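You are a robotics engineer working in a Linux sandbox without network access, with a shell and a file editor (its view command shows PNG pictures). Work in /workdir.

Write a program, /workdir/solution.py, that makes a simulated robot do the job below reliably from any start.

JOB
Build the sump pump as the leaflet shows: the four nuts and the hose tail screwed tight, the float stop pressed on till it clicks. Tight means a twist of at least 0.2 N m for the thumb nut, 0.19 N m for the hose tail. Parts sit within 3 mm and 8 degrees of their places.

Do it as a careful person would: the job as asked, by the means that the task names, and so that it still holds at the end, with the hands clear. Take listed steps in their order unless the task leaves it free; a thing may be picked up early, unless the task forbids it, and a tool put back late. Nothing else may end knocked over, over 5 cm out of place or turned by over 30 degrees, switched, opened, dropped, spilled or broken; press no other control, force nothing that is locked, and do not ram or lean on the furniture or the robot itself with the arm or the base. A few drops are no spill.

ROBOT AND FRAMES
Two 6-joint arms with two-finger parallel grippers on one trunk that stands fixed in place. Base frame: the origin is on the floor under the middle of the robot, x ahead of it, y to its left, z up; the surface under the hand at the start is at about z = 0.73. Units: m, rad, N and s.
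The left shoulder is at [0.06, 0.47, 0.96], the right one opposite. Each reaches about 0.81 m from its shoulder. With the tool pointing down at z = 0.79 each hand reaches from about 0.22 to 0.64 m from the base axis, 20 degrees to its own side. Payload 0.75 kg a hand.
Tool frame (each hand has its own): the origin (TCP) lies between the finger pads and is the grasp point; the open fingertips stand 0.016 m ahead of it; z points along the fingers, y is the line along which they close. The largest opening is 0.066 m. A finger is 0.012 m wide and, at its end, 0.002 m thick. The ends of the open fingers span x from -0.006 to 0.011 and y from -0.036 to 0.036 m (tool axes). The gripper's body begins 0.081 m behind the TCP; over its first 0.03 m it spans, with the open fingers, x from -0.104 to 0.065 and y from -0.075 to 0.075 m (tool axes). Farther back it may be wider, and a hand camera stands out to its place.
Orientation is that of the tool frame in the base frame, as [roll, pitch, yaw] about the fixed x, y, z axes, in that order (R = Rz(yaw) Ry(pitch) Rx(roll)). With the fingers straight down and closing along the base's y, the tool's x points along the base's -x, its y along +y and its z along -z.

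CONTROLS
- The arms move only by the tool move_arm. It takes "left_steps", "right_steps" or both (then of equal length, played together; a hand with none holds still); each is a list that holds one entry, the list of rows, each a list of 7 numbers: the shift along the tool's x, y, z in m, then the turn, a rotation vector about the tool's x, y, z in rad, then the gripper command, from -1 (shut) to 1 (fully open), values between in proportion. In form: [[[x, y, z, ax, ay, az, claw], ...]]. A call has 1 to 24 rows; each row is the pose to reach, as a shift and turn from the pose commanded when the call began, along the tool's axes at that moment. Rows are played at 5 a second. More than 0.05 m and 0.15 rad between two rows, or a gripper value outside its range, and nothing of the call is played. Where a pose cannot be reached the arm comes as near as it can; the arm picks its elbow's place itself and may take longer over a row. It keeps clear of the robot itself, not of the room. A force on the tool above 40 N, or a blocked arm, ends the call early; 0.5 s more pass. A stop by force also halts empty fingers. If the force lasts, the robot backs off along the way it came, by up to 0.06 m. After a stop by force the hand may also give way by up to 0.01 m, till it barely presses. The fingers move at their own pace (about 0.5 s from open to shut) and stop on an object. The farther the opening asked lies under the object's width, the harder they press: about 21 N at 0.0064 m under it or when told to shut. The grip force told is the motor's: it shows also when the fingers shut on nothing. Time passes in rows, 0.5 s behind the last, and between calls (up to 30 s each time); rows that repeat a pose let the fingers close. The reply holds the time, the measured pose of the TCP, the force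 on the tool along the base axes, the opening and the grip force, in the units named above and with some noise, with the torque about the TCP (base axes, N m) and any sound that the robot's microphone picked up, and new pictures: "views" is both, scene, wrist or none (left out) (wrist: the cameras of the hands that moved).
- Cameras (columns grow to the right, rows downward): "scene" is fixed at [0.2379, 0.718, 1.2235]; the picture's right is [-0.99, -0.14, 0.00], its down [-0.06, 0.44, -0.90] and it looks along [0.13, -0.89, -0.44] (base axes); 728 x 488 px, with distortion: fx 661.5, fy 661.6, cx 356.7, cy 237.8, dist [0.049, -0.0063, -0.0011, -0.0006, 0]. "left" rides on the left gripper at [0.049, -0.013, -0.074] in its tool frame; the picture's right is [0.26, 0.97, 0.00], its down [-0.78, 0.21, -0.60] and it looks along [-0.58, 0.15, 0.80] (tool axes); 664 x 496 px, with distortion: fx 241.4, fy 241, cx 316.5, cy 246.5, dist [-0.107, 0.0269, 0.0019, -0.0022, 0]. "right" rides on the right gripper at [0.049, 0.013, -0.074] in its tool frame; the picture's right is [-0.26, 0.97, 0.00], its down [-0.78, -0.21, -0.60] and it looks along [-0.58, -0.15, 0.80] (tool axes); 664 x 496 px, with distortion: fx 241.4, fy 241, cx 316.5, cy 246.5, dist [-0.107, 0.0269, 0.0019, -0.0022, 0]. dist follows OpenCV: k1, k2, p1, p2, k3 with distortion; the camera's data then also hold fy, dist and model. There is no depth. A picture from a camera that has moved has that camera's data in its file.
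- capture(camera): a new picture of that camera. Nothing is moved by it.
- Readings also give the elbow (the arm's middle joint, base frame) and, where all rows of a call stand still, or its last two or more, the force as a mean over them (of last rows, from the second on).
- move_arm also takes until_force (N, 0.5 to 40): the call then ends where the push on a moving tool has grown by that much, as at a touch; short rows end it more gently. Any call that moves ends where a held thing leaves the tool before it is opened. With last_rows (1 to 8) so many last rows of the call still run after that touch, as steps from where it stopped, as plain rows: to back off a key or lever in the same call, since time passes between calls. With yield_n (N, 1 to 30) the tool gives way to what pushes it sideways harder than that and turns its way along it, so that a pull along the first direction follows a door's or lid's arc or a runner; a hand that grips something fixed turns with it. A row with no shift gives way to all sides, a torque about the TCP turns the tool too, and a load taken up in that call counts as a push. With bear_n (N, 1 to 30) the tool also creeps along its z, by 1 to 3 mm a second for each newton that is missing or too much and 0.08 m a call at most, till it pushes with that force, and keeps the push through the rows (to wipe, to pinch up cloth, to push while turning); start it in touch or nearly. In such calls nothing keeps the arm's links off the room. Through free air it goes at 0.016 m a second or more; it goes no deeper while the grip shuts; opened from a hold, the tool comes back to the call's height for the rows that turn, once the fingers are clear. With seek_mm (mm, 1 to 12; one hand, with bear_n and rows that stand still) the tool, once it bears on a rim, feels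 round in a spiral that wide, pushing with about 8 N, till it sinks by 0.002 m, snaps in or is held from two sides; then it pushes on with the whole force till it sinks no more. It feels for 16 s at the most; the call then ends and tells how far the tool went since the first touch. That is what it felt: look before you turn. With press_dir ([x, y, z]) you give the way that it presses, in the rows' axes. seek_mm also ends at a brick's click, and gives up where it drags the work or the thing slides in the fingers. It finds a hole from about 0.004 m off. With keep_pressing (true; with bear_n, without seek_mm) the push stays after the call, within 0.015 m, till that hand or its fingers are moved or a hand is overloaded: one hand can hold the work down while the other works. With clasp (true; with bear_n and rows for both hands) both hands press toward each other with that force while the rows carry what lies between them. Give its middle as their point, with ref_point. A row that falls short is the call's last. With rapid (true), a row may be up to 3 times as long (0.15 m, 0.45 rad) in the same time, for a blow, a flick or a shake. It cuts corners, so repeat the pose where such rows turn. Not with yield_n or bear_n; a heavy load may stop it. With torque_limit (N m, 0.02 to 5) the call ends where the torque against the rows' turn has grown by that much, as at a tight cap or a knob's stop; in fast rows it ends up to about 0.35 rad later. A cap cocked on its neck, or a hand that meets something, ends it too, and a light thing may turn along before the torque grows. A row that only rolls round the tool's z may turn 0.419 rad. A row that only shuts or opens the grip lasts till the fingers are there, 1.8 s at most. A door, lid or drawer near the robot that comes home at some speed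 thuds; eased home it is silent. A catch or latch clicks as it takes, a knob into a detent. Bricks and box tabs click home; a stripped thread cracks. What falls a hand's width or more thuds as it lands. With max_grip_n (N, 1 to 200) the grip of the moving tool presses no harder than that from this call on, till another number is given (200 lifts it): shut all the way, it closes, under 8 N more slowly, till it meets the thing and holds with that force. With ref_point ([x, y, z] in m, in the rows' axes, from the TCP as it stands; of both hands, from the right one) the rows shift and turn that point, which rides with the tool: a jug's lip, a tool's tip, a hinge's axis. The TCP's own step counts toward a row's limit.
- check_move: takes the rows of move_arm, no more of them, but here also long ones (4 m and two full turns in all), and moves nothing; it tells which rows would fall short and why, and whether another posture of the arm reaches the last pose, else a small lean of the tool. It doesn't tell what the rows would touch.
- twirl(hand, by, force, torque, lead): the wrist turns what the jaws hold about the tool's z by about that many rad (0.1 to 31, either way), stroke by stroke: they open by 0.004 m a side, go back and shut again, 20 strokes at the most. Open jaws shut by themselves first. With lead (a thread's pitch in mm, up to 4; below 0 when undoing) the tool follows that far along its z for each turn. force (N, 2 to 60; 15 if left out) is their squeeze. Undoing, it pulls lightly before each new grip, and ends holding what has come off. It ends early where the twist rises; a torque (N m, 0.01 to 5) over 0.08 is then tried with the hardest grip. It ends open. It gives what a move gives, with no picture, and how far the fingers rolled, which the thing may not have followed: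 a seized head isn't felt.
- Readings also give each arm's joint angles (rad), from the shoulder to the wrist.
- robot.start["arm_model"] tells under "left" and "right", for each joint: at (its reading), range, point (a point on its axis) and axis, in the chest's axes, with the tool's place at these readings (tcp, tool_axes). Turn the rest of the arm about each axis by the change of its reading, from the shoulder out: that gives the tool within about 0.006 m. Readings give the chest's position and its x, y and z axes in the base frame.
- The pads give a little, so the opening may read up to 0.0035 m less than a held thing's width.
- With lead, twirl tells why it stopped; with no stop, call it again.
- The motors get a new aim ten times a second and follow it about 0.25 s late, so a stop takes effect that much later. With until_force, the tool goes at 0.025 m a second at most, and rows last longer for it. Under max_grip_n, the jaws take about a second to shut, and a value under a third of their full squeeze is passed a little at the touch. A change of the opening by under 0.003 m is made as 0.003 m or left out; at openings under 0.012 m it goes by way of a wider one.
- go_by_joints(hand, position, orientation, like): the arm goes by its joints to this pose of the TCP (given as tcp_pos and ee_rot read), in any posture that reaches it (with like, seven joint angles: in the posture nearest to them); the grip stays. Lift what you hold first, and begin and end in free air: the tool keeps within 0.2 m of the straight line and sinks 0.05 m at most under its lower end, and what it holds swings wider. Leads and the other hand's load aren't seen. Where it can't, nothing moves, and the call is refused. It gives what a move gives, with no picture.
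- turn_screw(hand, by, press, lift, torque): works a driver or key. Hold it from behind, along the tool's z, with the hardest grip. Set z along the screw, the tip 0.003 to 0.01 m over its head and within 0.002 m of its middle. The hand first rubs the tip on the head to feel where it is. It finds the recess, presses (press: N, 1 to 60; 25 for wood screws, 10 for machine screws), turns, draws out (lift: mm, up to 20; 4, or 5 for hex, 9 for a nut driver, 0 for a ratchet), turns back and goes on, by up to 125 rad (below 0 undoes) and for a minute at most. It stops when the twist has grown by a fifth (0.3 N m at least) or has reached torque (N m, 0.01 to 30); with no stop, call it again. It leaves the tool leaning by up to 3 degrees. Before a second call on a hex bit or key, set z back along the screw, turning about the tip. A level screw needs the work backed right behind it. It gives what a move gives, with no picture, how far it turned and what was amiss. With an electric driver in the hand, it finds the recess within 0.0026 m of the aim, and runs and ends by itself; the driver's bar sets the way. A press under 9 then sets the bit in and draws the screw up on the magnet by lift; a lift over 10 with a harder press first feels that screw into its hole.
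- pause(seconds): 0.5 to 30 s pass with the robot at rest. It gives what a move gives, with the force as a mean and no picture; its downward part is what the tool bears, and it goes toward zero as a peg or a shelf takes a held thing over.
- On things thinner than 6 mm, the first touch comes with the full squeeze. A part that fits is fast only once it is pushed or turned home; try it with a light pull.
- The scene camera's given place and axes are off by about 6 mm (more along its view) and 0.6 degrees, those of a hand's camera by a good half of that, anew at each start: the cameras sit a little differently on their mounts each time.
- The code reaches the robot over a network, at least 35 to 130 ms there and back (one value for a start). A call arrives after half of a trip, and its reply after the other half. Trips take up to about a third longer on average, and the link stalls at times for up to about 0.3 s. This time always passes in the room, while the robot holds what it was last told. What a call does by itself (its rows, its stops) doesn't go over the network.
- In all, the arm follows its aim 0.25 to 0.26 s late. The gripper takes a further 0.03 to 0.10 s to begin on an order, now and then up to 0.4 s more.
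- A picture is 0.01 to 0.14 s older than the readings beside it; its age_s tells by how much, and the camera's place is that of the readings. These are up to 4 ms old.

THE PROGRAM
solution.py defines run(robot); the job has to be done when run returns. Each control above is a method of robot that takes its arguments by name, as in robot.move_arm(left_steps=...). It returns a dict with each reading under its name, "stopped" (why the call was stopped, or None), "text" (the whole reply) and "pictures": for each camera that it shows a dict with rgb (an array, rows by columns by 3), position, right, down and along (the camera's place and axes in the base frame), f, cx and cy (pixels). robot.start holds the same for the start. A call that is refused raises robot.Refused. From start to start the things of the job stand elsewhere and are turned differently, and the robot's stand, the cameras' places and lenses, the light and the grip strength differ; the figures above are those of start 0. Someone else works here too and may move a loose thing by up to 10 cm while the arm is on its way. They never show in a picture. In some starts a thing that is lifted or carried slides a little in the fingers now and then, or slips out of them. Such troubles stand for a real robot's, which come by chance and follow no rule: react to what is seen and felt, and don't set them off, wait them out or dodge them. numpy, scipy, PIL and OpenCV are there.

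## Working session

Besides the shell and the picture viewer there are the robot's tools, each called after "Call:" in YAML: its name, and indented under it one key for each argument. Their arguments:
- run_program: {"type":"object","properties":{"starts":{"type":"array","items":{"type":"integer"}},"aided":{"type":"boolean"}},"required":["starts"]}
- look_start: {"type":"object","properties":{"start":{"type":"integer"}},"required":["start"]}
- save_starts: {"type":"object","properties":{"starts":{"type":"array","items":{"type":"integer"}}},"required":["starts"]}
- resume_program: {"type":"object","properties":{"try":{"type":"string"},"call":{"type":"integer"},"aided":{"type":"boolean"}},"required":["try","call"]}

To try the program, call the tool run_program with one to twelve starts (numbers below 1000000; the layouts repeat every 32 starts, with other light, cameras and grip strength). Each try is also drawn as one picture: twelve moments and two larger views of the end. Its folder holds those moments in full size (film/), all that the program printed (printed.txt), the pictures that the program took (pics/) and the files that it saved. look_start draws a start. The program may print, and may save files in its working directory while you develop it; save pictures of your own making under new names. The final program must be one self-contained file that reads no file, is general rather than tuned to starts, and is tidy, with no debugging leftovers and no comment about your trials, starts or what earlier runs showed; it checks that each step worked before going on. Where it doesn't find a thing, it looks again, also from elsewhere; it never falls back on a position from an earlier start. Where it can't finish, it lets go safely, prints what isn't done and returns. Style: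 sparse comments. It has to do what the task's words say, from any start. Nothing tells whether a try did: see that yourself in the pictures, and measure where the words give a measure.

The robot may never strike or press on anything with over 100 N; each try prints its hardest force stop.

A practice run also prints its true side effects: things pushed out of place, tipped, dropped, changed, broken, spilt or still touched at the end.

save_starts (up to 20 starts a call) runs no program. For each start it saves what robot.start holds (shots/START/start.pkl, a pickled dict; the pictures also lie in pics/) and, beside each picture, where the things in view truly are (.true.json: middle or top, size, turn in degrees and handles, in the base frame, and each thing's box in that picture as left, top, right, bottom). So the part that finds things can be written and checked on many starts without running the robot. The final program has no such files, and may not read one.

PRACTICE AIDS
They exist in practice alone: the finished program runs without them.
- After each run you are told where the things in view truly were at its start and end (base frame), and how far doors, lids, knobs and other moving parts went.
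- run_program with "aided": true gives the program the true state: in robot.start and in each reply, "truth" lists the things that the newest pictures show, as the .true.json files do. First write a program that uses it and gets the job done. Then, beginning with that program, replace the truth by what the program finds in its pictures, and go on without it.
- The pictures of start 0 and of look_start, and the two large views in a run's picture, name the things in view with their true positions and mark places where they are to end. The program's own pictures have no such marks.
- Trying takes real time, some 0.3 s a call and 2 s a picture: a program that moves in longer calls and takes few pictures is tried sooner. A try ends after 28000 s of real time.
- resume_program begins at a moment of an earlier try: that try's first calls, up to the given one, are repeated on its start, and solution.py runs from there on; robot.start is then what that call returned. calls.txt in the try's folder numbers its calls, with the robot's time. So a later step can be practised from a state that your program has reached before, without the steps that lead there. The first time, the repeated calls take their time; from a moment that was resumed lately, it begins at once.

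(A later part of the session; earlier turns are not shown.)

```bash
cd /workdir; cat src/e_hand.py src/f_parts.py
```

```text
# ---------------------------------------------------------------- the hand

OPEN = 0.0661
PITCH = np.array([0, 1, 1, 0, 1, 0], bool)
# Cross-sections of a finger: z, x from, x to, y from, y to (mm, y counted from the pad).
FINGER = np.array([(16.2, -2.3, 7.7, 0, 1.8), (-25, -15.7, 16.4, 3.5, 18.5), (-38, -22, 19, 4.5, 23),
                   (-50, -28, 29, 5, 24), (-62, -29, 30, 6, 25), (-72, -22, 23, 7, 25)])


def finger_corners(section, width, side):
    z, x0, x1, y0, y1 = section
    return np.array([(x, side * (width / MM / 2 + y), z) for x, y in ((x0, y0), (x1, y0), (x1, y1), (x0, y1))]) * MM


def finger_edges(width):
    shape = Shape()
    for side in (1, -1):
        tip, root = (finger_corners(s, width, side) / MM for s in FINGER[:2])
        shape.line(tip[0], tip[1]).line(tip[0], root[0]).line(tip[2], root[2])
    return shape


def finger_section(z):
    return [np.interp(-z, -FINGER[:, 0], v) for v in FINGER.T]


def finger_depth(view, tool, width):
    """For each pixel the depth at which it meets a finger, rather too near than too far."""
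    depth, slices = np.full(view.free.shape, 9.0, np.float32), []
    levels = np.r_[np.linspace(16.2, -25, 10), -31, -38, -44, -50, -56, -62, -72]
    for side, pair in itertools.product((1, -1), zip(levels, levels[1:])):
        P = np.vstack([finger_corners(finger_section(z), width, side) for z in pair])
        P = P[:, None, None] + np.linspace(0, 1, 4)[:, None] * (P[None, :, None] - P[:, None, None])
        Q = apply(inv(view.T) @ tool, P.reshape(-1, 3))
        slices.append((Q[:, 2].min(), cv2.convexHull(np.round(np.clip(view.lens(Q), -2000, 2000)).astype(np.int32))))
    for near, hull in sorted(slices, key=lambda s: -s[0]):
        cv2.fillConvexPoly(depth, hull, near)
    depth[-45:] = 0
    return cv2.erode(depth, np.ones((5, 5), np.uint8)).astype(np.float16)


@functools.cache
def hand_balls(millimetres):
    """Balls that cover the hand at an opening."""
    balls = []
    for z, side in itertools.product((16.2, 12, 8, 3, -2, -8, -15, -23, -31, -39, -48, -58, -70), (1, -1)):
        c = finger_corners(finger_section(z), millimetres * MM, side)
        for a, b in zip(c, np.roll(c, 1, 0)):
            n = int(norm(b - a) / (0.004 + (16 - z) * 8e-5)) + 1
            balls += [(*(a + (b - a) * k / n) / MM, 0) for k in range(n)]
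    balls += [(x, y, -95, 15) for x in (-11, 11) for y in range(-64, 65, 16)]
    balls += [(0, 0, z, 33) for z in range(-115, -230, -20)]
    balls += [(x, y, -84, 14) for x in (32, 52) for y in (-13, 13)]
    balls += [(x, y, z, 18) for x, z in ((-50, -122), (-72, -118), (-92, -104), (-95, -125)) for y in (-14, 14)]
    return np.array(balls) * MM


class Arm:
    """One arm. Poses are true poses: joint offsets and the camera's mount are corrected, friction is led."""

    def __init__(self, robot, name):
        self.robot, self.name = robot, name
        start, side = robot.start, 1 if name == 'left' else -1
        self.shoulder = np.array(start['chest position']) + (0.06, 0.47 * side, 0)
        self.signs = np.array([-side, 1, 1, -side, 1, -side])
        self.offsets = np.zeros(6)
        # Where each joint rests beside its command after a move backward and after a move forward.
        self.lag = np.array([[6, 33, 17, 3, 3, 6], [-6, 8, 1, -3, -1, -6]]) * 1e-3
        self.way = np.ones(6, int)
        self.opening, self.command, self.load = OPEN, None, None
        self.read(start)
        self.mount = inv(self.T) @ View(start['pictures'][name]).T

    @property
    def q(self):
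        return self.reading + self.offsets

    @property
    def T(self):
        return links(self.shoulder, self.q)[0]

    def read(self, reply):
        q = np.array(reply[self.name + '_joint angles'])[[0, 1, 3, 4, 5, 6]] * self.signs
        T = links(self.shoulder, q)[0]
        R = Rotation.from_euler('xyz', reply[self.name + '_ee_rot']).as_matrix()
        weight = np.array([6.0] * 3 + [1.2] * 3)
        J = jacobian(self.shoulder, q, T[:3, 3]) * weight[:, None]
        error = np.r_[reply[self.name + '_tcp_pos'] - T[:3, 3], rotvec(R @ T[:3, :3].T)] * weight
        self.reading = self.aim = q + np.linalg.solve(J.T @ J + np.eye(6), J.T @ error)
        self.width, self.reply = reply[self.name + '_grip_width'], reply

    def sync(self):
        """Make the commanded pose known again by naming it outright."""
        q = np.clip(self.reading - self.lag.mean(0), LOW + 0.01, HIGH - 0.01)
        T = links(self.shoulder, q)[0]
        self.read(self.robot.go_by_joints(hand=self.name, position=T[:3, 3].tolist(),
                                          orientation=Rotation.from_matrix(T[:3, :3]).as_euler('xyz').tolist()))
        self.command = T

    def play(self, path, opening=None, touching=False, **options):
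        """Move through joint angles, with one opening or one for each. Returns why it ended early, or None."""
        if self.command is None:
            self.sync()
        openings = np.broadcast_to(np.clip(self.opening if opening is None else opening, 0, OPEN), len(path))
        aim, poses, claws, moving = self.aim, [self.command], [], np.zeros(6, bool)
        for q, self.opening in zip(np.asarray(path) - self.offsets, openings):
            far = abs(q - aim) > 0.0012
            self.way, aim, moving = np.where(far, q > aim, self.way), np.where(far, q, aim), moving | far
            order = q - np.where(moving | touching & PITCH, self.lag[self.way, range(6)], self.lag.mean(0))
            order[1:3] = min(order[1], HIGH[1] - 0.003), max(order[2], CRANK + 0.15)
            last, x = poses[-1], gap(poses[-1], links(self.shoulder, order)[0])
            n = int(max(norm(x[:3]) / 0.048, norm(x[3:]) / 0.145) / (3 if options.get('rapid') else 1)) + 1
            poses += [last @ step(x * k / n) for k in range(1, n + 1)]
            claws += [float(2 * self.opening / OPEN - 1)] * n
        for k in range(0, len(claws), 24):
            rows = [[*gap(self.command, T).tolist(), claw] for T, claw in zip(poses[k + 1:k + 25], claws[k:])]
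            reply = self.robot.move_arm(**{self.name + '_steps': [rows]}, **options)
            self.read(reply)
            self.command = poses[k + len(rows)]
            note(self, reply)  #D
            if reply['stopped'] or 'out of reach' in reply['text']:
                self.command = None
                return reply['stopped'] or 'out of reach'
        trace(self, order, q, moving, touching)  #D
        if touching:
            self.aim = np.where(moving | PITCH, aim, self.aim)
        else:
            error = np.clip(self.reading - q, -0.02, 0.02) * moving
            self.lag[self.way, range(6)] += 0.35 * error
            self.lag[1 - self.way, range(6)] += 0.15 * error

    def clasp(self, opening, **options):
        """Move only the fingers."""
        if self.command is None:
            self.sync()
        self.opening = np.clip(opening, 0, OPEN)
        rows = [[0.0] * 6 + [float(2 * self.opening / OPEN - 1)]] * 2
        aim = self.aim
        self.read(self.robot.move_arm(**{self.name + '_steps': [rows]}, **options))
        note(self, self.reply)  #D
        self.aim = aim

    def line(self, T, start=None, pace=0.02):
        """Joint angles along a straight way to a pose; None if any of it is out of reach."""
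        start = self.T if start is None else start
        x = gap(start, T)
        n = int(max(norm(x[:3]) / pace, norm(x[3:]) / (4 * pace))) + 1
        path = [solve(self.shoulder, start @ step(x * k / n)) for k in range(1, n + 1)]
        return None if any(q is None for q in path) else path

    def go(self, T, opening=None, pace=0.02, hold=0, **options):
        path = self.line(T, pace=pace)
        if path is None:
            raise Trouble(f'the {self.name} arm cannot reach a pose')
        return self.play(path + path[-1:] * hold, opening, **options)

    def follow(self, poses, opening=None, **options):
        path = [solve(self.shoulder, T) for T in poses]
        if any(q is None for q in path):
            raise Trouble(f'the {self.name} arm cannot reach a pose')
        return self.play(path, opening, **options)

    def height(self, goal):
        """How far the load is above a pose, along that pose's axis."""
        return (inv(goal) @ self.T @ self.load.held)[2, 3]

    def settle(self, T, point=(0, 0, 0), within=0.0004, tries=5):
        """Go to a pose and correct until a point of the hand is there."""
        for _ in range(tries):
            self.go(T)
            if norm((apply(self.T, point) - apply(T, point)) * (1, 1, 0.4)) < within:
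                break

    def balls(self, width=None):
        """Balls that cover the hand and what it holds."""
        balls = hand_balls(int(round((self.opening if width is None else width) / MM)))
        if self.load:
            skin = apply(self.load.held, self.load.kind.shape.skin())
            balls = np.vstack([hand_balls(int(self.width / MM)), np.c_[skin, np.zeros(len(skin))]])
        return balls

    def route(self, goal, things, margin=0.015):
        """A way for the joints that keeps the hand off the things, over higher and higher detours."""
        balls, ends = self.balls(), (self.q, goal)

        def room(q):
            return clearance(moved(links(self.shoulder, q)[0], balls), things, margin)

        def raised(q, height):
            T = shift(Z * height) @ links(self.shoulder, q)[0]
            inward = unit((self.shoulder - T[:3, 3]) * (1, 1, 0))
            for back in np.arange(0, 0.2, 0.005):
                up = reach(self.shoulder, shift(inward * back) @ T)
                if up is not None:
                    return up
            return q

        spots = [(links(self.shoulder, q)[0][:3, 3], room(q) - 0.003) for q in ends]
        top = max(p[2] for p, _ in spots)
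        best = (-np.inf, None)
        for height in (None, 0, 0.02, 0.05, 0.08, 0.12, 0.17):
            stops = [] if height is None else [raised(q, top + height - p[2]) for q, (p, _) in zip(ends, spots)]
            stops, path = [ends[0], *stops, ends[1]], []
            for a, b in zip(stops, stops[1:]):
                x = gap(links(self.shoulder, a)[0], links(self.shoulder, b)[0])
                n = int(max(norm(x[:3]) / 0.012, abs(b - a).max() / 0.06)) + 1
                path += [a + (b - a) * k / n for k in range(1, n + 1)]
            worst = 0
            for q in path:
                p = links(self.shoulder, q)[0][:3, 3]
                need = min(margin, *(gap0 + 0.15 * norm(p - p0) for p0, gap0 in spots))
                worst = min(worst, room(q) - need)
                if worst < best[0]:
                    break
            best = max(best, (worst, path), key=lambda b: b[0])
            if worst == 0:
                break
        if best[0] < -0.01:
            raise Trouble(f'the {self.name} arm finds no free way')
        return best[1]

    def travel(self, T, things, opening=None, margin=0.015):
        goal = solve(self.shoulder, T)
        if goal is None:
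            raise Trouble(f'the {self.name} arm cannot reach a pose')
        if opening is not None and opening > self.opening:
            self.opening = opening
        path = self.route(goal, things, margin)
        n = len(path)
        rows = [path[k] for k in range(n) if k < 1 or k >= n - 2 or (n - k) % 2 == 0]
        if self.play(rows + path[-1:], opening):
            raise Trouble(f'the {self.name} arm was stopped on its way')

    def viewpoint(self, point, things, distance, along=-Z, margin=0.02, spins=range(0, 360, 20), spot=(0, -0.5)):
        """The handiest tool pose that shows a point above the fingers from about this direction, or None."""
        ray = self.mount[:3, :3] @ unit([*spot, 1])
        out = unit((point - self.shoulder) * (1, 1, 0))
        q0, options = self.q, []
        for lean, spin in itertools.product((0, 0.15, 0.3, 0.5, 0.75), spins):
            v = unit(along + lean * out)
            R = rot(v * spin * DEG) @ rot(swing(-Z, v)) @ rot(Z * heading(out)) @ DOWN @ rot(swing(ray, Z))
            T = pose(R, point - v * distance - R @ self.mount[:3, 3])
            q = reach(self.shoulder, T)
            if q is not None:
                options.append((5 * lean + 0.3 * abs(q - q0).max() + 0.3 * abs(q[3]), T))
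        for _, T in sorted(options, key=lambda o: o[0]):
            if clearance(moved(T, self.balls()), things) > margin:
                return T

    def picture(self):
        view = View(self.robot.capture(camera=self.name)['pictures'][self.name], self.T @ self.mount)
        view.arm, view.reading, view.width = self, self.reading, self.width
        view.free = finger_depth(view, self.T, self.width)
        return view

    def find_fingers(self, view):
        """Correct the camera's mount by where the fingertips show."""
        bare = copy.copy(view)
        bare.T, bare.free = self.mount, np.full_like(view.free, 9)
        shape, sigma = finger_edges(view.width), [0.005] * 3 + [0.004] * 3
        best = max((fit([bare], shape, shift(d), sigma, (12, 8, 5, 3, 2, 1, 1), np.eye(4))
                    for d in np.vstack([np.zeros(3), np.eye(3), -np.eye(3)]) * 0.005), key=lambda f: f.score)
        if best.score > 0.7:
            self.mount = inv(best.T) @ self.mount
        return best.score > 0.7


# ---------------------------------------------------------------- the pump's parts

TABLE, BOARD, PLATE = 0.730, 0.742, 0.754
BOARD_HALF = np.array([0.16, 0.4])
STUDS = [(47, 47), (-47, 47), (-47, -47), (47, -47)]
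ROD, OUTLET = (-98, 0), (88, 0)
TIP = np.array([2.7, 0, 16.2]) * MM
TILTS = (0, 12, -12, 24, -24, 36, -36, 48, -48, 60, -60, 75, -75, 90, -90, 110, -110, 135, -135)


def foot_shape():
    s = Shape().block((-5, 0), (120, 68), -12, 0).frame((-5, 0), (119.4, 67.4), -0.8, 0.5)
    s.frame((0, -56), (30.2, 6.1), 0.1).frame((90, -34), (18.1, 6.1), 0.1)
    s.tube(24.6, 0, 17.2, 4.4).ring(24.6, 17.2).ring(4.4, 17.2)
    for at in STUDS:
        s.drum(7.8, 0, 17.2, at=at).drum(2.7, 17.2, 59.5, at=at, ends=(0, 0)).ring(2, 60.7, at)
    s.drum(9, 0, 7, at=ROD).drum(4, 7, 82, at=ROD, ends=(0, 0.5)).drum(2.8, 82, 92, at=ROD, ends=(0, 1))
    return s


def add_lugs(s, radius, height, bore, half, rib):
    for at in STUDS:
        yaw = heading(at)
        R = rot(Z * yaw)
        s.drum(radius, 0, height, bore, at, ends=(0.4, 1)).block((R @ (46, 0, 0))[:2], (14, half), 0, rib, yaw)
        for y, (z, w) in itertools.product((half, -half), ((0.5, 0.4), (rib, 1))):
            s.line(R @ (37, y, z), R @ (57, y, z), w)
    return s


def casing_shape():
    s = Shape().tube(36, 0, 23.6, 30).tube(36, 0, 19.1, 24.8).tube(36, 0, 3, 14.8).wall(36, 0, 23.6).ring(36, 1, w=0.4)
    s.ring(36, 23.6).ring(29.9, 23.6).ring(24.8, 19.1).ring(14.8, 3).ring(29.9, 19.1, w=0.4).ring(24.8, 3, w=0.4)
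    s.tube(18, 0, 33, 10.3, OUTLET).wall(18, 0, 33, OUTLET).drum(15.8, 33, 43.7, 10.3, OUTLET, ends=(0, 1))
    s.block((53, 0), (19, 11.8), 0, 15.3)
    for y, z in itertools.product((11.8, -11.8), (1, 15.3)):
        s.line((36, y, z), (72, y, z), 0.5)
    return add_lugs(s, 8.9, 23.9, 3.4, 4, 20.9)


def motor_shape():
    s = Shape().drum(35.8, 0, 6, ends=(0.4, 0.7)).drum(28.9, 6, 62, ends=(1, 0)).drum(28.9, 62, 73.6, ends=(1, 0.7))
    return add_lugs(s.tube(25, 0, 77.9).ring(25, 77.9, w=0.7).ring(9, 78), 10.8, 5.8, 3.5, 8.2, 5.8)


def grip(width, z, at=(0, 0), azimuth=0, cost=0.0):
    """Where the fingertips take a part: they close along its y, turned by the azimuth (mm, degrees)."""
    return pose(rot(Z * azimuth * DEG), np.array([*at, z]) * MM), width * MM, cost


class Kind:
    """A sort of part. Its origin is the middle of its underside; a round one may be turned about its z at will."""

    def __init__(self, name, paint, shape, grips, round=True, number=1, rack=None, two_way=False):
        self.name, self.paint, self.shape, self.round, self.number = name, paint, shape, round, number
        low, high = shape.bounds()
        self.height, self.radius = high[2], abs(np.r_[low[:2], high[:2]]).max()
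        shape.middle = Z * self.height / 2
        self.grips, self.rack, self.two_way = grips, rack, two_way
        self.racked = rack and Shape().add(shape).add(rack[1])
        if rack:
            self.racked.middle = shape.middle

    def shown(self, held):
        """The share of its edges that the hand's camera sees in front of the fingers; 0 if it is too near."""
        eye = apply(inv(held), (0.049, 0, -0.074))
        P, _, weight, _ = self.shape.outline(eye, 0.006)
        x, y, z = (apply(held, P) - (0.049, 0, -0.074)).T
        seen = (x > -0.46 * z) & (x < 0.15 * z) & (abs(y) < 1.1 * z) & ~self.shape.hides(eye, P)
        return weight @ seen / weight.sum() * (self.shape.distance(eye[None])[0] > 0.035)

    def grasps(self):
        """Poses of the part in the hand, with the width between the fingers and a cost, the cheapest first."""
        grasps = []
        for (G, width, cost), tilt in itertools.product(self.grips, TILTS if self.round else TILTS[:9]):
            tool = G @ pose(rot(Y * tilt * DEG) @ DOWN) @ shift(-TIP)
            shown = 1 if self.round else self.shown(inv(tool))
            balls = moved(tool, hand_balls(round(width / MM) + 2))
            if shown > 0.15 and clearance(balls, [(self.shape, np.eye(4))]) > 0:
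                grasps.append((inv(tool), width, cost + abs(tilt) / 40 + 2 * max(0, 1 - shown / 0.3)))
        return sorted(grasps, key=lambda g: g[2])


class Part:
    def __init__(self, kind, T):
        self.kind, self.T, self.held, self.fitted = kind, T, None, False

    @property
    def body(self):
        return self.kind.shape, self.T

    @property
    def middle(self):
        return apply(self.T, self.kind.shape.middle)


FOOT = Kind('pump foot', DARK, foot_shape(), [], round=False)
SHAFT = Kind('ceramic shaft', GREY, Shape().drum(4, 0, 74, ends=(0.5, 0.5)), [grip(8, 52)], two_way=True,
             rack=(0.0002, Shape().drum(10.7, 0, 11.3, ends=(0.5, 0.5))))
SCREEN = Kind('inlet screen', GREY, Shape().drum(28.9, 0, 17, 27.1, ends=(0.5, 1)), [grip(57.8, 7)], two_way=True)
BUSH = Kind('thrust bush', YELLOW | GLARE, Shape().drum(8.4, 0, 9, 5.2, ends=(0.5, 1)), [grip(16.8, 3.5)], two_way=True)
CASING = Kind('pump casing', BLUE, casing_shape(),
              [grip(8, 10, np.multiply(at, 0.7), heading(at) / DEG) for at in STUDS]
              + [grip(11.2, 11, at, a + flip, 0.2) for at, a in (((0, 30.4), 0), ((0, -30.4), 0), ((-30.4, 0), 90))
                 for flip in (0, 180)]
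              + [grip(17.8, 13, at, heading(at) / DEG + a, 0.2) for at in STUDS for a in (0, 25, -25, 50, -50)]
              + [grip(36, 22, OUTLET, a, 0.4) for a in (0, 30, -30, 60, -60)], round=False)
IMPELLER = Kind('impeller', GREY, Shape().tube(21.9, 0, 9).ring(21.9, 1.5).drum(12.4, 14.4, 42.3, ends=(1, 0.7))
                .tube(11.15, 0, 44, 4.2).ring(11.15, 44, w=0.7).ring(4.2, 44),
                [grip(24.8, 28), grip(24.8, 35, cost=0.3)])
SEAL = Kind('casing seal', RED, Shape().tube(29.3, 1.6, 3.4, 24.5).tube(27.8, 0, 5, 26)
            .ring(26.9, 2.5, cord=2.65).ring(26.9, 2.5, cord=-2.65), [grip(5, 1, (0, 27)), grip(5, 1, (0, -27))], two_way=True,
            rack=(0.010, Shape().block((0, 17), (28, 5), -10, 0).block((0, -17), (28, 5), -10, 0)))
MOTOR = Kind('pump motor', DARK, motor_shape(), [grip(57.8, 48, azimuth=a) for a in range(0, 360, 15)], round=False)
WASHER = Kind('stud washer', GREY, Shape().tube(8.9, 0, 2, 3.5).ring(8.9, 2).ring(3.55, 2).ring(8.9, 0, w=0.3),
              [grip(17.8, -3)], number=4, two_way=True, rack=(0.008, Shape().tube(5.5, -8, 0).tube(2.7, 0, 4)))
NUT = Kind('thumb nut', YELLOW | GLARE, Shape().drum(12.75, 4, 14, 3.2, ends=(0.7, 1)).drum(7, 0, 4, 3.2, ends=(1, 0)), [grip(25.5, 7)], number=4)
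VALVE = Kind('check valve', RED, Shape().tube(9.7, 0, 3).ring(9.7, 2.7).drum(4.8, 3, 33.8, ends=(0.3, 0.7)),
             [grip(9.6, 26)])
TAIL = Kind('hose tail', GREY, Shape().drum(20.6, 0, 16.6, ends=(0.7, 1)).tube(10.5, 16.6, 22).ring(10.5, 16.6, w=0.4)
            .tube(11.25, 22, 48, 7.8).wall(12.1, 22, 44, w=0.6).ring(11.25, 48).ring(7.8, 48),
            [grip(41, 7), grip(22.6, 30, cost=0.5)])
FLOAT = Kind('switch float', YELLOW, Shape().drum(21, 4.5, 31, ends=(0.7, 0.7)).tube(16, 0, 36.2, 4.6)
             .ring(16, 36.2).ring(6.35, 36.2).ring(16, 0).ring(6.35, 0),
             [grip(42, 17), grip(42, 26, cost=0.3)])
STOP = Kind('float stop', GREEN, Shape().drum(8.9, 0, 13.6, ends=(0.7, 0.5)).tube(7, 0, 15.8).ring(7, 15.8, w=0.7).ring(3.3, 0),
            [grip(17.8, 6)])
```

```bash
cd /workdir; cat src/g2_find.py src/g_scene.py src/h_bench.py
```

```text
SURE = 0.6
SLAB = Shape().block((0, 0), BOARD_HALF / MM - 3, -12, -1)
PITCH_XY = 0.002
GRID = np.stack(np.meshgrid(np.arange(0.12, 0.8, PITCH_XY), np.arange(-0.8, 0.56, PITCH_XY), [BOARD + 0.005],
                            indexing='ij'), -1)[:, :, 0]


def worth(view, P):
    """How well a picture shows points: best from near and from straight above."""
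    away = view.T[:3, 3] - P
    return view.sees(P) * unit(away)[:, 2] ** 3 / (away ** 2).sum(1)


class Map:
    """What several pictures show of the bench, seen from above: for each colour its share and its edges."""

    def __init__(self, views):
        P = GRID.reshape(-1, 3)
        self.layers, total = np.zeros((8, len(P), 4), np.float32), np.full(len(P), 1e-3, np.float32)
        for view in views:
            k = np.flatnonzero(np.linalg.norm(P - view.T[:3, 3], axis=1) < 2 * (view.T[2, 3] - BOARD))
            uv, w = view.project(P[k]), worth(view, P[k]) ** 2
            x, y = ((view.project(P[k] + a * 1e-4) - uv) @ [1, 1j] for a in (X, Y))
            edge, paint = view.pick(view.field, uv), view.pick(view.paint, uv)
            normal = np.sqrt(edge).conj()
            turned = abs(edge) * np.exp(2j * np.arctan2((normal * y).real, (normal * x).real))
            total[k] += w
            for bit, layer in enumerate(self.layers):
                m = (paint >> bit) % 2 > 0
                layer[k[m]] += np.c_[w, w * abs(edge), w * turned.real, w * turned.imag][m]
        self.layers = (self.layers / total[:, None]).reshape(8, *GRID.shape[:2], 4)
        self.seen = total.reshape(GRID.shape[:2]) > 0.05

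    def layer(self, paint):
        return sum(layer for bit, layer in enumerate(self.layers) if paint >> bit & 1)

    def board(self):
        """The pose of the wooden board."""
        wood = self.layer(WOOD)[..., 0] * self.seen - 0.5 * self.seen
        u, v = np.meshgrid(np.arange(-120, 121), np.arange(-230, 231), indexing='ij')
        options = []
        for yaw in np.arange(-10, 10.1, 0.7) * DEG:
            out = np.maximum(abs(u * np.cos(yaw) + v * np.sin(yaw)) - BOARD_HALF[0] / PITCH_XY,
                             abs(v * np.cos(yaw) - u * np.sin(yaw)) - BOARD_HALF[1] / PITCH_XY) - 0.5
            kernel = np.clip(-out, -1, 1) * (abs(out) < 12)
            match = cv2.filter2D(wood, -1, kernel.astype(np.float32), borderType=cv2.BORDER_CONSTANT)
            x, y, _ = GRID.reshape(-1, 3)[match.argmax()]
            options.append((match.max(), pose(rot(Z * yaw), (x, y, BOARD))))
        return max(options, key=lambda o: o[0])[1]

    def spots(self, kind, allowed):
        """Where edges that border on a part's colour run every way, the likeliest place first."""
        r = int(min(kind.radius + 0.003, 0.04) / PITCH_XY)
        disc = cv2.getStructuringElement(cv2.MORPH_ELLIPSE, (2 * r + 1, 2 * r + 1)) / np.float32(np.pi * r * r)
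        layer = cv2.GaussianBlur(self.layer(kind.paint) * allowed[..., None], (0, 0), 1 + r / 6)
        share, amount, c, s = cv2.split(cv2.filter2D(layer, -1, disc))
        cue = (amount - np.hypot(c, s)) * (1 if kind.round else share) * allowed
        peaks = (cue == ndimage.maximum_filter(cue, r + 3)) & (cue > max(0.002, 0.1 * cue.max()))
        return GRID[peaks][np.argsort(-cue[peaks])]


def sweep(views, kind, shape, T, reach, others):
    """Slide a part over the bench to where it matches edges and colours best: its score, and its pose in each view.

    The first view leads; the others may disagree with it by some millimetres.
    """
    n = int(min(reach / 0.0016, 13))
    u = np.linspace(-reach, reach, 2 * n + 1)
    moves = np.stack(np.meshgrid(u, u, [0]), -1).reshape(-1, 3)
    middle, skin = apply(T, kind.shape.middle), kind.shape.skin()
    skin = apply(T, skin[::len(skin) // 24 + 1])
    scores = []
    for view in views:
        line = Outline(view, shape, T, others, max(4, kind.radius / 0.005))
        field = view.pick(view.field, line.uv[:, None] + moves @ T[:3, :3] @ line.slope.transpose(0, 2, 1))
        edges = (line.weight * (line.normal @ [1, -1j]) ** 2 @ field).real
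        slide = view.project(middle + moves) - view.project(middle)
        colours = view.pick(view.paint, view.project(skin[view.sees(skin, others)])[:, None] + slide) & kind.paint > 0
        scores.append(edges * (0.3 + colours.sum(0) / (len(colours) + 1)) - 0.15 * line.weight.sum())
    size = 2 * int(0.006 * n / reach) + 1
    total = scores[0] + sum(ndimage.maximum_filter(s.reshape(len(u), -1), size).ravel() for s in scores[1:])
    near = abs(moves - moves[total.argmax()]).max(1) < 0.0061
    return total.max(), [shift(moves[np.where(near, s, -np.inf).argmax()]) @ T for s in scores], shape


def attitudes(kind, tipped):
    """The ways a part may be turned as it rests."""
    if not kind.round:
        return [rot(Z * a * DEG) for a in range(0, 90 if kind is MOTOR else 360, 6)]
    if not tipped:
        return [np.eye(3)]
    leans = (18, 8), (35, 12), (55, 12), (90, 20), (180, 1 - kind.two_way)
    return [rot(rot(Z * 2 * np.pi * k / n) @ X * tilt * DEG) for tilt, n in leans for k in range(n)]


def colour_share(view, kind, T, others):
    skin = apply(T, kind.shape.skin())
    match = view.pick(view.paint, view.project(skin[view.sees(skin, others)])) & kind.paint > 0
    return match.sum() / (len(match) + 1)


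def resting(kind, R, point, floor):
    centre = kind.shape.middle if kind.round else 0 * Z
    return pose(R, [*(point - R @ centre)[:2], floor - (kind.shape.skin() @ R[2]).min()])


def occluders(views, kind, point, bodies):
    """The bodies that may hide something of a part near a point."""
    def between(eye, shape, T):
        lo, hi = shape.bounds()
        c = apply(T, (lo + hi) / 2)
        u = np.clip((c - eye) @ (point - eye) / norm(point - eye) ** 2, 0, 1)
        return norm(eye + u * (point - eye) - c) < norm(hi - lo) / 2 + 1.2 * kind.radius + kind.height / 2
    return [body for body in bodies if any(between(v.T[:3, 3], *body) for v in views)]


def beyond(board, P):
    """How far points lie outside the board's outline."""
    return (abs(apply(inv(board), P)[..., :2]) - BOARD_HALF).max(-1)


def overlap(kind, T, bodies):
    skin = apply(T, kind.shape.skin())
    return -clearance(np.c_[skin, np.zeros(len(skin))], bodies, 0)


def best_views(views, point, radius, number):
    around = point + 0.7 * radius * np.vstack([X, -X, Y, -Y])
    worths = np.array([worth(v, around).mean() for v in views])
    return [views[k] for k in np.argsort(-worths)[:number] if worths[k] > 0.12 * worths.max()]


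class Match:
    """A part's pose as found: score is the mean support of its edges, gain how much of the pictures it explains."""

    def __init__(self, kind, T, score, gain, racked):
        self.T, self.score, self.gain, self.racked = T, score, gain, racked
        self.middle = apply(T, kind.shape.middle)


def match(views, kind, point, board, bodies, reach, tipped=False, racked=False):
    """The pose near a point that explains the pictures best, or None."""
    views, out = best_views(views, point, kind.radius, 3 if kind.round else 2), beyond(board, point)
    others = occluders(views, kind, point, bodies)
    edge = abs(out) < 0.6 * kind.radius + 0.01
    floors = [TABLE, BOARD] if edge and kind.round else [TABLE if out > 0.015 else BOARD]
    rests = [resting(kind, R, point, floor) for R in attitudes(kind, tipped)
             for floor in floors[:1 if 0.1 < R[2, 2] < 0.999 else 2]]
    if racked:
        rests = [resting(kind, np.eye(3), point, BOARD + kind.rack[0])]
    shape, screens = kind.racked if racked else kind.shape, others + [(SLAB, board)] * int(out > 0)
    options = sorted((sweep(views, kind, shape, T, reach, screens) for T in rests if views), key=lambda o: -o[0])
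    best, lean = None, 0.1 if tipped or (edge and not kind.round) else 0.015
    for _, poses, _ in [o for o in options[:4 if tipped else 2] if o[0] > max(0.7 * options[0][0], 0)]:
        sigma = [0.002] * 3 + [lean, lean, 0.01 if kind.round else 0.1]
        fits = [fit(views[:1], shape, poses[0], sigma, (2.5, 1.5, 1) if kind.round else (6, 4, 2.5, 1.5, 1), None, screens)]
        T = fits[0].T
        fits += [fit([v], shape, P @ inv(poses[0]) @ T, [0.002] * 3 + [0.02] * 3, (2, 1.5, 1), None, screens)
                 for v, P in zip(views[1:], poses[1:])]
        count = sum(f.count + 1 for f in fits)
        score = sum(f.count * f.score * min(1, 0.4 + colour_share(v, kind, f.T, screens))
                    for f, v in zip(fits, views)) / count
        gain = count * (score - 0.3 - tipped * (0.02 if T[2, 2] > -0.5 else 0.06))
        if score > 0.3 and (best is None or gain > best.gain) and overlap(kind, T, others) < 0.006:
            best = Match(kind, T, score, gain, racked)
    return best


def find(views, chart, board, kind, number, bodies, racked=False, margin=0.065):
    """Matches for parts of a kind that are not among the bodies, the best first; it stops at so many sure ones."""
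    local = apply(inv(board), GRID)
    allowed = (beyond(board, GRID) < margin) & (local[..., 0] > -BOARD_HALF[0] - 0.062)
    allowed &= (local[..., 0] < BOARD_HALF[0] + 0.008) | (abs(local[..., 1]) > 0.25)
    for shape, T in bodies:
        lo, hi = shape.bounds()
        near = np.linalg.norm(GRID - apply(T, (lo + hi) / 2), axis=-1) < norm(hi - lo) / 2 + 0.01
        for height in (0, 0.008):
            allowed[near] &= shape.distance(apply(inv(T), GRID[near] + Z * height)) > 0.005
    found, reach = [], max(0.008 + 0.25 * kind.radius + 0.15 * kind.height, 0.02 * (kind in (SHAFT, SCREEN)))

    def apart(point, matches):
        return all(norm((point - m.middle)[:2]) > max(kind.radius, 0.014) for m in matches)

    def sure():
        return [m for m in found if m.score > SURE]

    def attempt(point, tipped=False):
        new = match(views, kind, point, board, bodies, reach, tipped, racked)
        log('    spot', tipped, point[:2] * 1e3, new and (round(float(new.score), 2), int(new.gain)))  #D
        options = sorted(found + [new] * bool(new), key=lambda m: -m.gain)
        found.clear()
        for m in options:
            if apart(m.middle, found):
                found.append(m)

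    def tile(point):
        near = best_views(views, point, kind.radius, 2)
        T = resting(kind, np.eye(3), point, BOARD + (kind.rack[0] if racked else 0))
        shape = kind.racked if racked else kind.shape
        return sweep(near, kind, shape, T, reach, occluders(near, kind, point, bodies))[:2] if near else (0, [T])

    points = []
    for spot in chart.spots(kind, allowed)[:3 * number + 5]:
        eye = max(views, key=lambda v: worth(v, spot[None])[0]).T[:3, 3]
        points.append(spot + (eye - spot) * min(kind.height * 0.7, 0.05 if kind is SHAFT else 0.01) / (eye[2] - spot[2]))
        if len(sure()) < number and apart(points[-1], sure()):
            attempt(points[-1])
    if len(sure()) < number and kind in (SHAFT, SCREEN):
        tiles = GRID[::17, ::17][(allowed & chart.seen & (beyond(board, GRID) < 0.015))[::17, ::17]]
        for _, poses in sorted(map(tile, tiles), key=lambda t: -t[0])[:3]:
            attempt(poses[0][:3, 3])
    for rank, point in enumerate(points if kind.round and not racked else []):
        doubt = beyond(board, point) > -0.6 * kind.radius - 0.005 and not apart(point, found[:number])
        if doubt or (len(sure()) < number and apart(point, sure()) and rank < 2 * number + 2):
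            attempt(point, tipped=True)
    return sorted(found, key=lambda m: -m.score)


# ---------------------------------------------------------------- finding things

class Plan:
    """A picture redrawn as seen from straight above, true to scale at one height."""

    def __init__(self, view, z, pitch, slant=50 * DEG):
        eye = view.T[:3, 3]
        half = (eye[2] - z) * np.tan(slant)
        self.z, self.pitch, self.corner = z, pitch, eye[:2] - half
        u = np.arange(0, 2 * half, pitch)
        P = np.stack([*np.meshgrid(u + self.corner[0], u + self.corner[1]), np.full((len(u), len(u)), z)], -1)
        Q = apply(inv(view.T), P)
        uv = view.lens(Q).astype(np.float32)
        self.seen = view.shows(uv) & (Q[..., 2] > 0.02) & (np.linalg.norm(P[..., :2] - eye[:2], axis=-1) < half)
        self.rgb = view.colours(uv)

    def point(self, row, column):
        return np.array([*(self.corner + np.array([column, row]) * self.pitch), self.z])


def foot_guesses(view):
    """Poses at which a dark plate with the foot's two white labels might lie."""
    plan = Plan(view, PLATE, 0.003, 58 * DEG)
    tone = np.log(plan.rgb + 20)
    dark = -tone.mean(-1) - 0.7 * (tone[..., 0] - tone[..., 2])
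    dark = ((dark - dark[plan.seen].mean()) * plan.seen).astype(np.float32)
    u, v = np.meshgrid(*[np.arange(-50, 51) * 3.0] * 2)
    guesses = []
    for yaw in np.arange(0, 360, 6) * DEG:
        x, y = u * np.cos(yaw) + v * np.sin(yaw), v * np.cos(yaw) - u * np.sin(yaw)

        def inside(at, half):
            return np.maximum(abs(x - at[0]) - half[0], abs(y - at[1]) - half[1])
        edge = inside((-5, 0), (120, 68))
        label = np.minimum(inside((0, -56), (30, 6)), inside((90, -34), (18, 6)))
        parts = (edge < 0) & (edge > -15) & (label > 0), (edge > 0) & (edge < 15), (label > 2) & (label < 7), label < 0
        kernel = sum(w * m / m.sum() for w, m in zip((1, -1, 0.6, -0.6), parts))
        match = cv2.filter2D(dark, -1, kernel.astype(np.float32), borderType=cv2.BORDER_CONSTANT)
        guesses.append((match.max(), pose(rot(Z * yaw), plan.point(*np.unravel_index(match.argmax(), match.shape)))))
    return sorted(guesses, key=lambda g: -g[0])[:3]


def calibrate(arms, foot, sights):
    """Joint offsets of both arms and the foot's pose that agree best with sights (view, foot in camera, cov)."""
    roots = [np.linalg.cholesky(np.linalg.inv(4 * cov + np.diag([0.0003] * 3 + [0.002] * 3) ** 2)).T
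             for _, _, cov in sights]
    sigma = np.array([0.1, 0.1, 0.001, 0.004, 0.004, 1] + [0.01, 0.01, 0.015, 0.04, 0.04, 0.04] * 2)
    level = pose(rot(Z * heading(foot[:3, 0])), [*foot[:2, 3], PLATE])

    def errors(x):
        offsets = dict(zip(arms, x[6:].reshape(2, 6)))
        F = level @ step(x[:6])
        return np.concatenate([x / sigma] + [
            root @ gap(F, links(v.arm.shoulder, v.reading + offsets[v.arm])[0] @ v.arm.mount @ seen)
            for (v, seen, _), root in zip(sights, roots)])

    x = np.concatenate([np.zeros(6)] + [arm.offsets for arm in arms])
    x = least_squares(errors, x, x_scale=sigma, loss='soft_l1', f_scale=2, max_nfev=12).x
    for arm, offsets in zip(arms, x[6:].reshape(2, 6)):
        arm.offsets = offsets
    log('calib', len(sights), x[:6] * 1e3, x[6:] / DEG, 'rms', float(errors(x)[18:].std()))  #D
    return level @ step(x[:6])


def refresh(view):
    view.T = links(view.arm.shoulder, view.reading + view.arm.offsets)[0] @ view.arm.mount


# ---------------------------------------------------------------- the bench

ROOM = (Shape().block((450, 0), (400, 900), 0, BOARD / MM).block((0, 0), (190, 900), 0, 835)
        .tube(90, 0, 1000, at=(60, 470)).tube(90, 0, 1000, at=(60, -470)), np.eye(4))


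class Bench:
    """The two arms and what is known about the things in front of them."""

    def __init__(self, robot):
        self.robot = robot
        self.arms = [Arm(robot, 'right'), Arm(robot, 'left')]
        self.foot, self.sights, self.parts, self.fixtures = None, [], [], []
        self.leaflet = self.leaflet_at(0.66)
        self.unknown = [(Shape().block((450, 0), (400, 900), 0, 850), np.eye(4))]

    @staticmethod
    def leaflet_at(x, y=0.0, yaw=0.0):
        return Shape().block((100, 0), (100, 900), -50, 320), pose(rot(Z * yaw) @ rot(Y * 0.4), (x, y, TABLE))

    def bodies(self, *but):
        return [p.body for p in self.parts if p.held is None and p not in but] + self.fixtures

    def things(self, *but):
        return [ROOM, self.leaflet] + self.unknown + self.bodies(*but)

    def use(self, arm):
        """Get the other arm out of this one's way."""
        for other in self.arms:
            if other is not arm:
                self.park(other)
        return arm

    def park(self, arm):
        T = pose(DOWN, arm.shoulder + (0.27, 0, 0.02))
        if norm(arm.T[:3, 3] - T[:3, 3]) > 0.03:
            arm.travel(T, self.things())

    def look(self, arm, point, distance, along=-Z, **options):
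        T = arm.viewpoint(point, self.things(), distance, along, **options)
        if T is not None:
            self.use(arm).travel(T, self.things())
            return arm.picture()

    def nearest(self, point):
        return min(self.arms, key=lambda arm: norm(point - arm.shoulder))

    def sight_foot(self, view):
        """Find the foot in a picture and improve the arms' calibration by it."""
        known = self.foot is not None and any(v.arm is view.arm for v, _, _ in self.sights)
        starts = [self.foot.T] if known else [T for _, T in foot_guesses(view)]
        best = max((fit([view], FOOT.shape, T, [0.02] * 3 + [0.06] * 3, (8, 6, 4, 2, 1, 1)) for T in starts),
                   key=lambda f: f.score)
        log('foot', view.arm.name, best.score, best.count)  #D
        if best.score > 0.55 and best.count > 170:
            if self.foot is None:
                self.foot = Part(FOOT, best.T)
                self.foot.fitted = True
                self.parts.append(self.foot)
            self.sights.append((view, inv(view.T) @ best.T, best.cov))
            self.foot.T = calibrate(self.arms, self.foot.T, self.sights)
            return True

    def calibrate(self):
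        for arm in self.arms:
            spots = [(0.42, -0.08), (0.42, 0.04), (0.42, -0.22), (0.32, -0.08), (0.52, -0.08), (0.42, 0.2)]
            view, fingers, foot = arm.picture(), False, False
            for spot in spots:
                if view:
                    fingers = fingers or arm.find_fingers(view)
                    refresh(view)
                    foot = foot or (fingers and self.sight_foot(view))
                if foot:
                    break
                view = self.look(arm, np.array([*spot, PLATE]), 0.3)
            else:
                raise Trouble('the pump foot was not found')
            centre = self.foot.T[:3, 3]
            out = unit((centre - arm.shoulder) * (1, 1, 0))
            for spin, along in ((0, 0.5 * out), (90, 0.5 * np.cross(Z, out)), (150, 0 * out), (-90, 0.4 * out)):
                view = self.look(arm, centre, 0.24, along - Z, spins=(spin, spin - 30, spin + 30))
                if view:
                    self.sight_foot(view)

    def survey(self):
        views = []
        for k, y in enumerate((0.32, 0.12, -0.1, -0.31, -0.52)):
            for x in (0.29, 0.44, 0.59)[::1 if k % 2 else -1]:
                point = np.array([x, y, BOARD])
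                views.append(self.look(self.nearest(point), point, 0.25))
        return [v for v in views if v]
```

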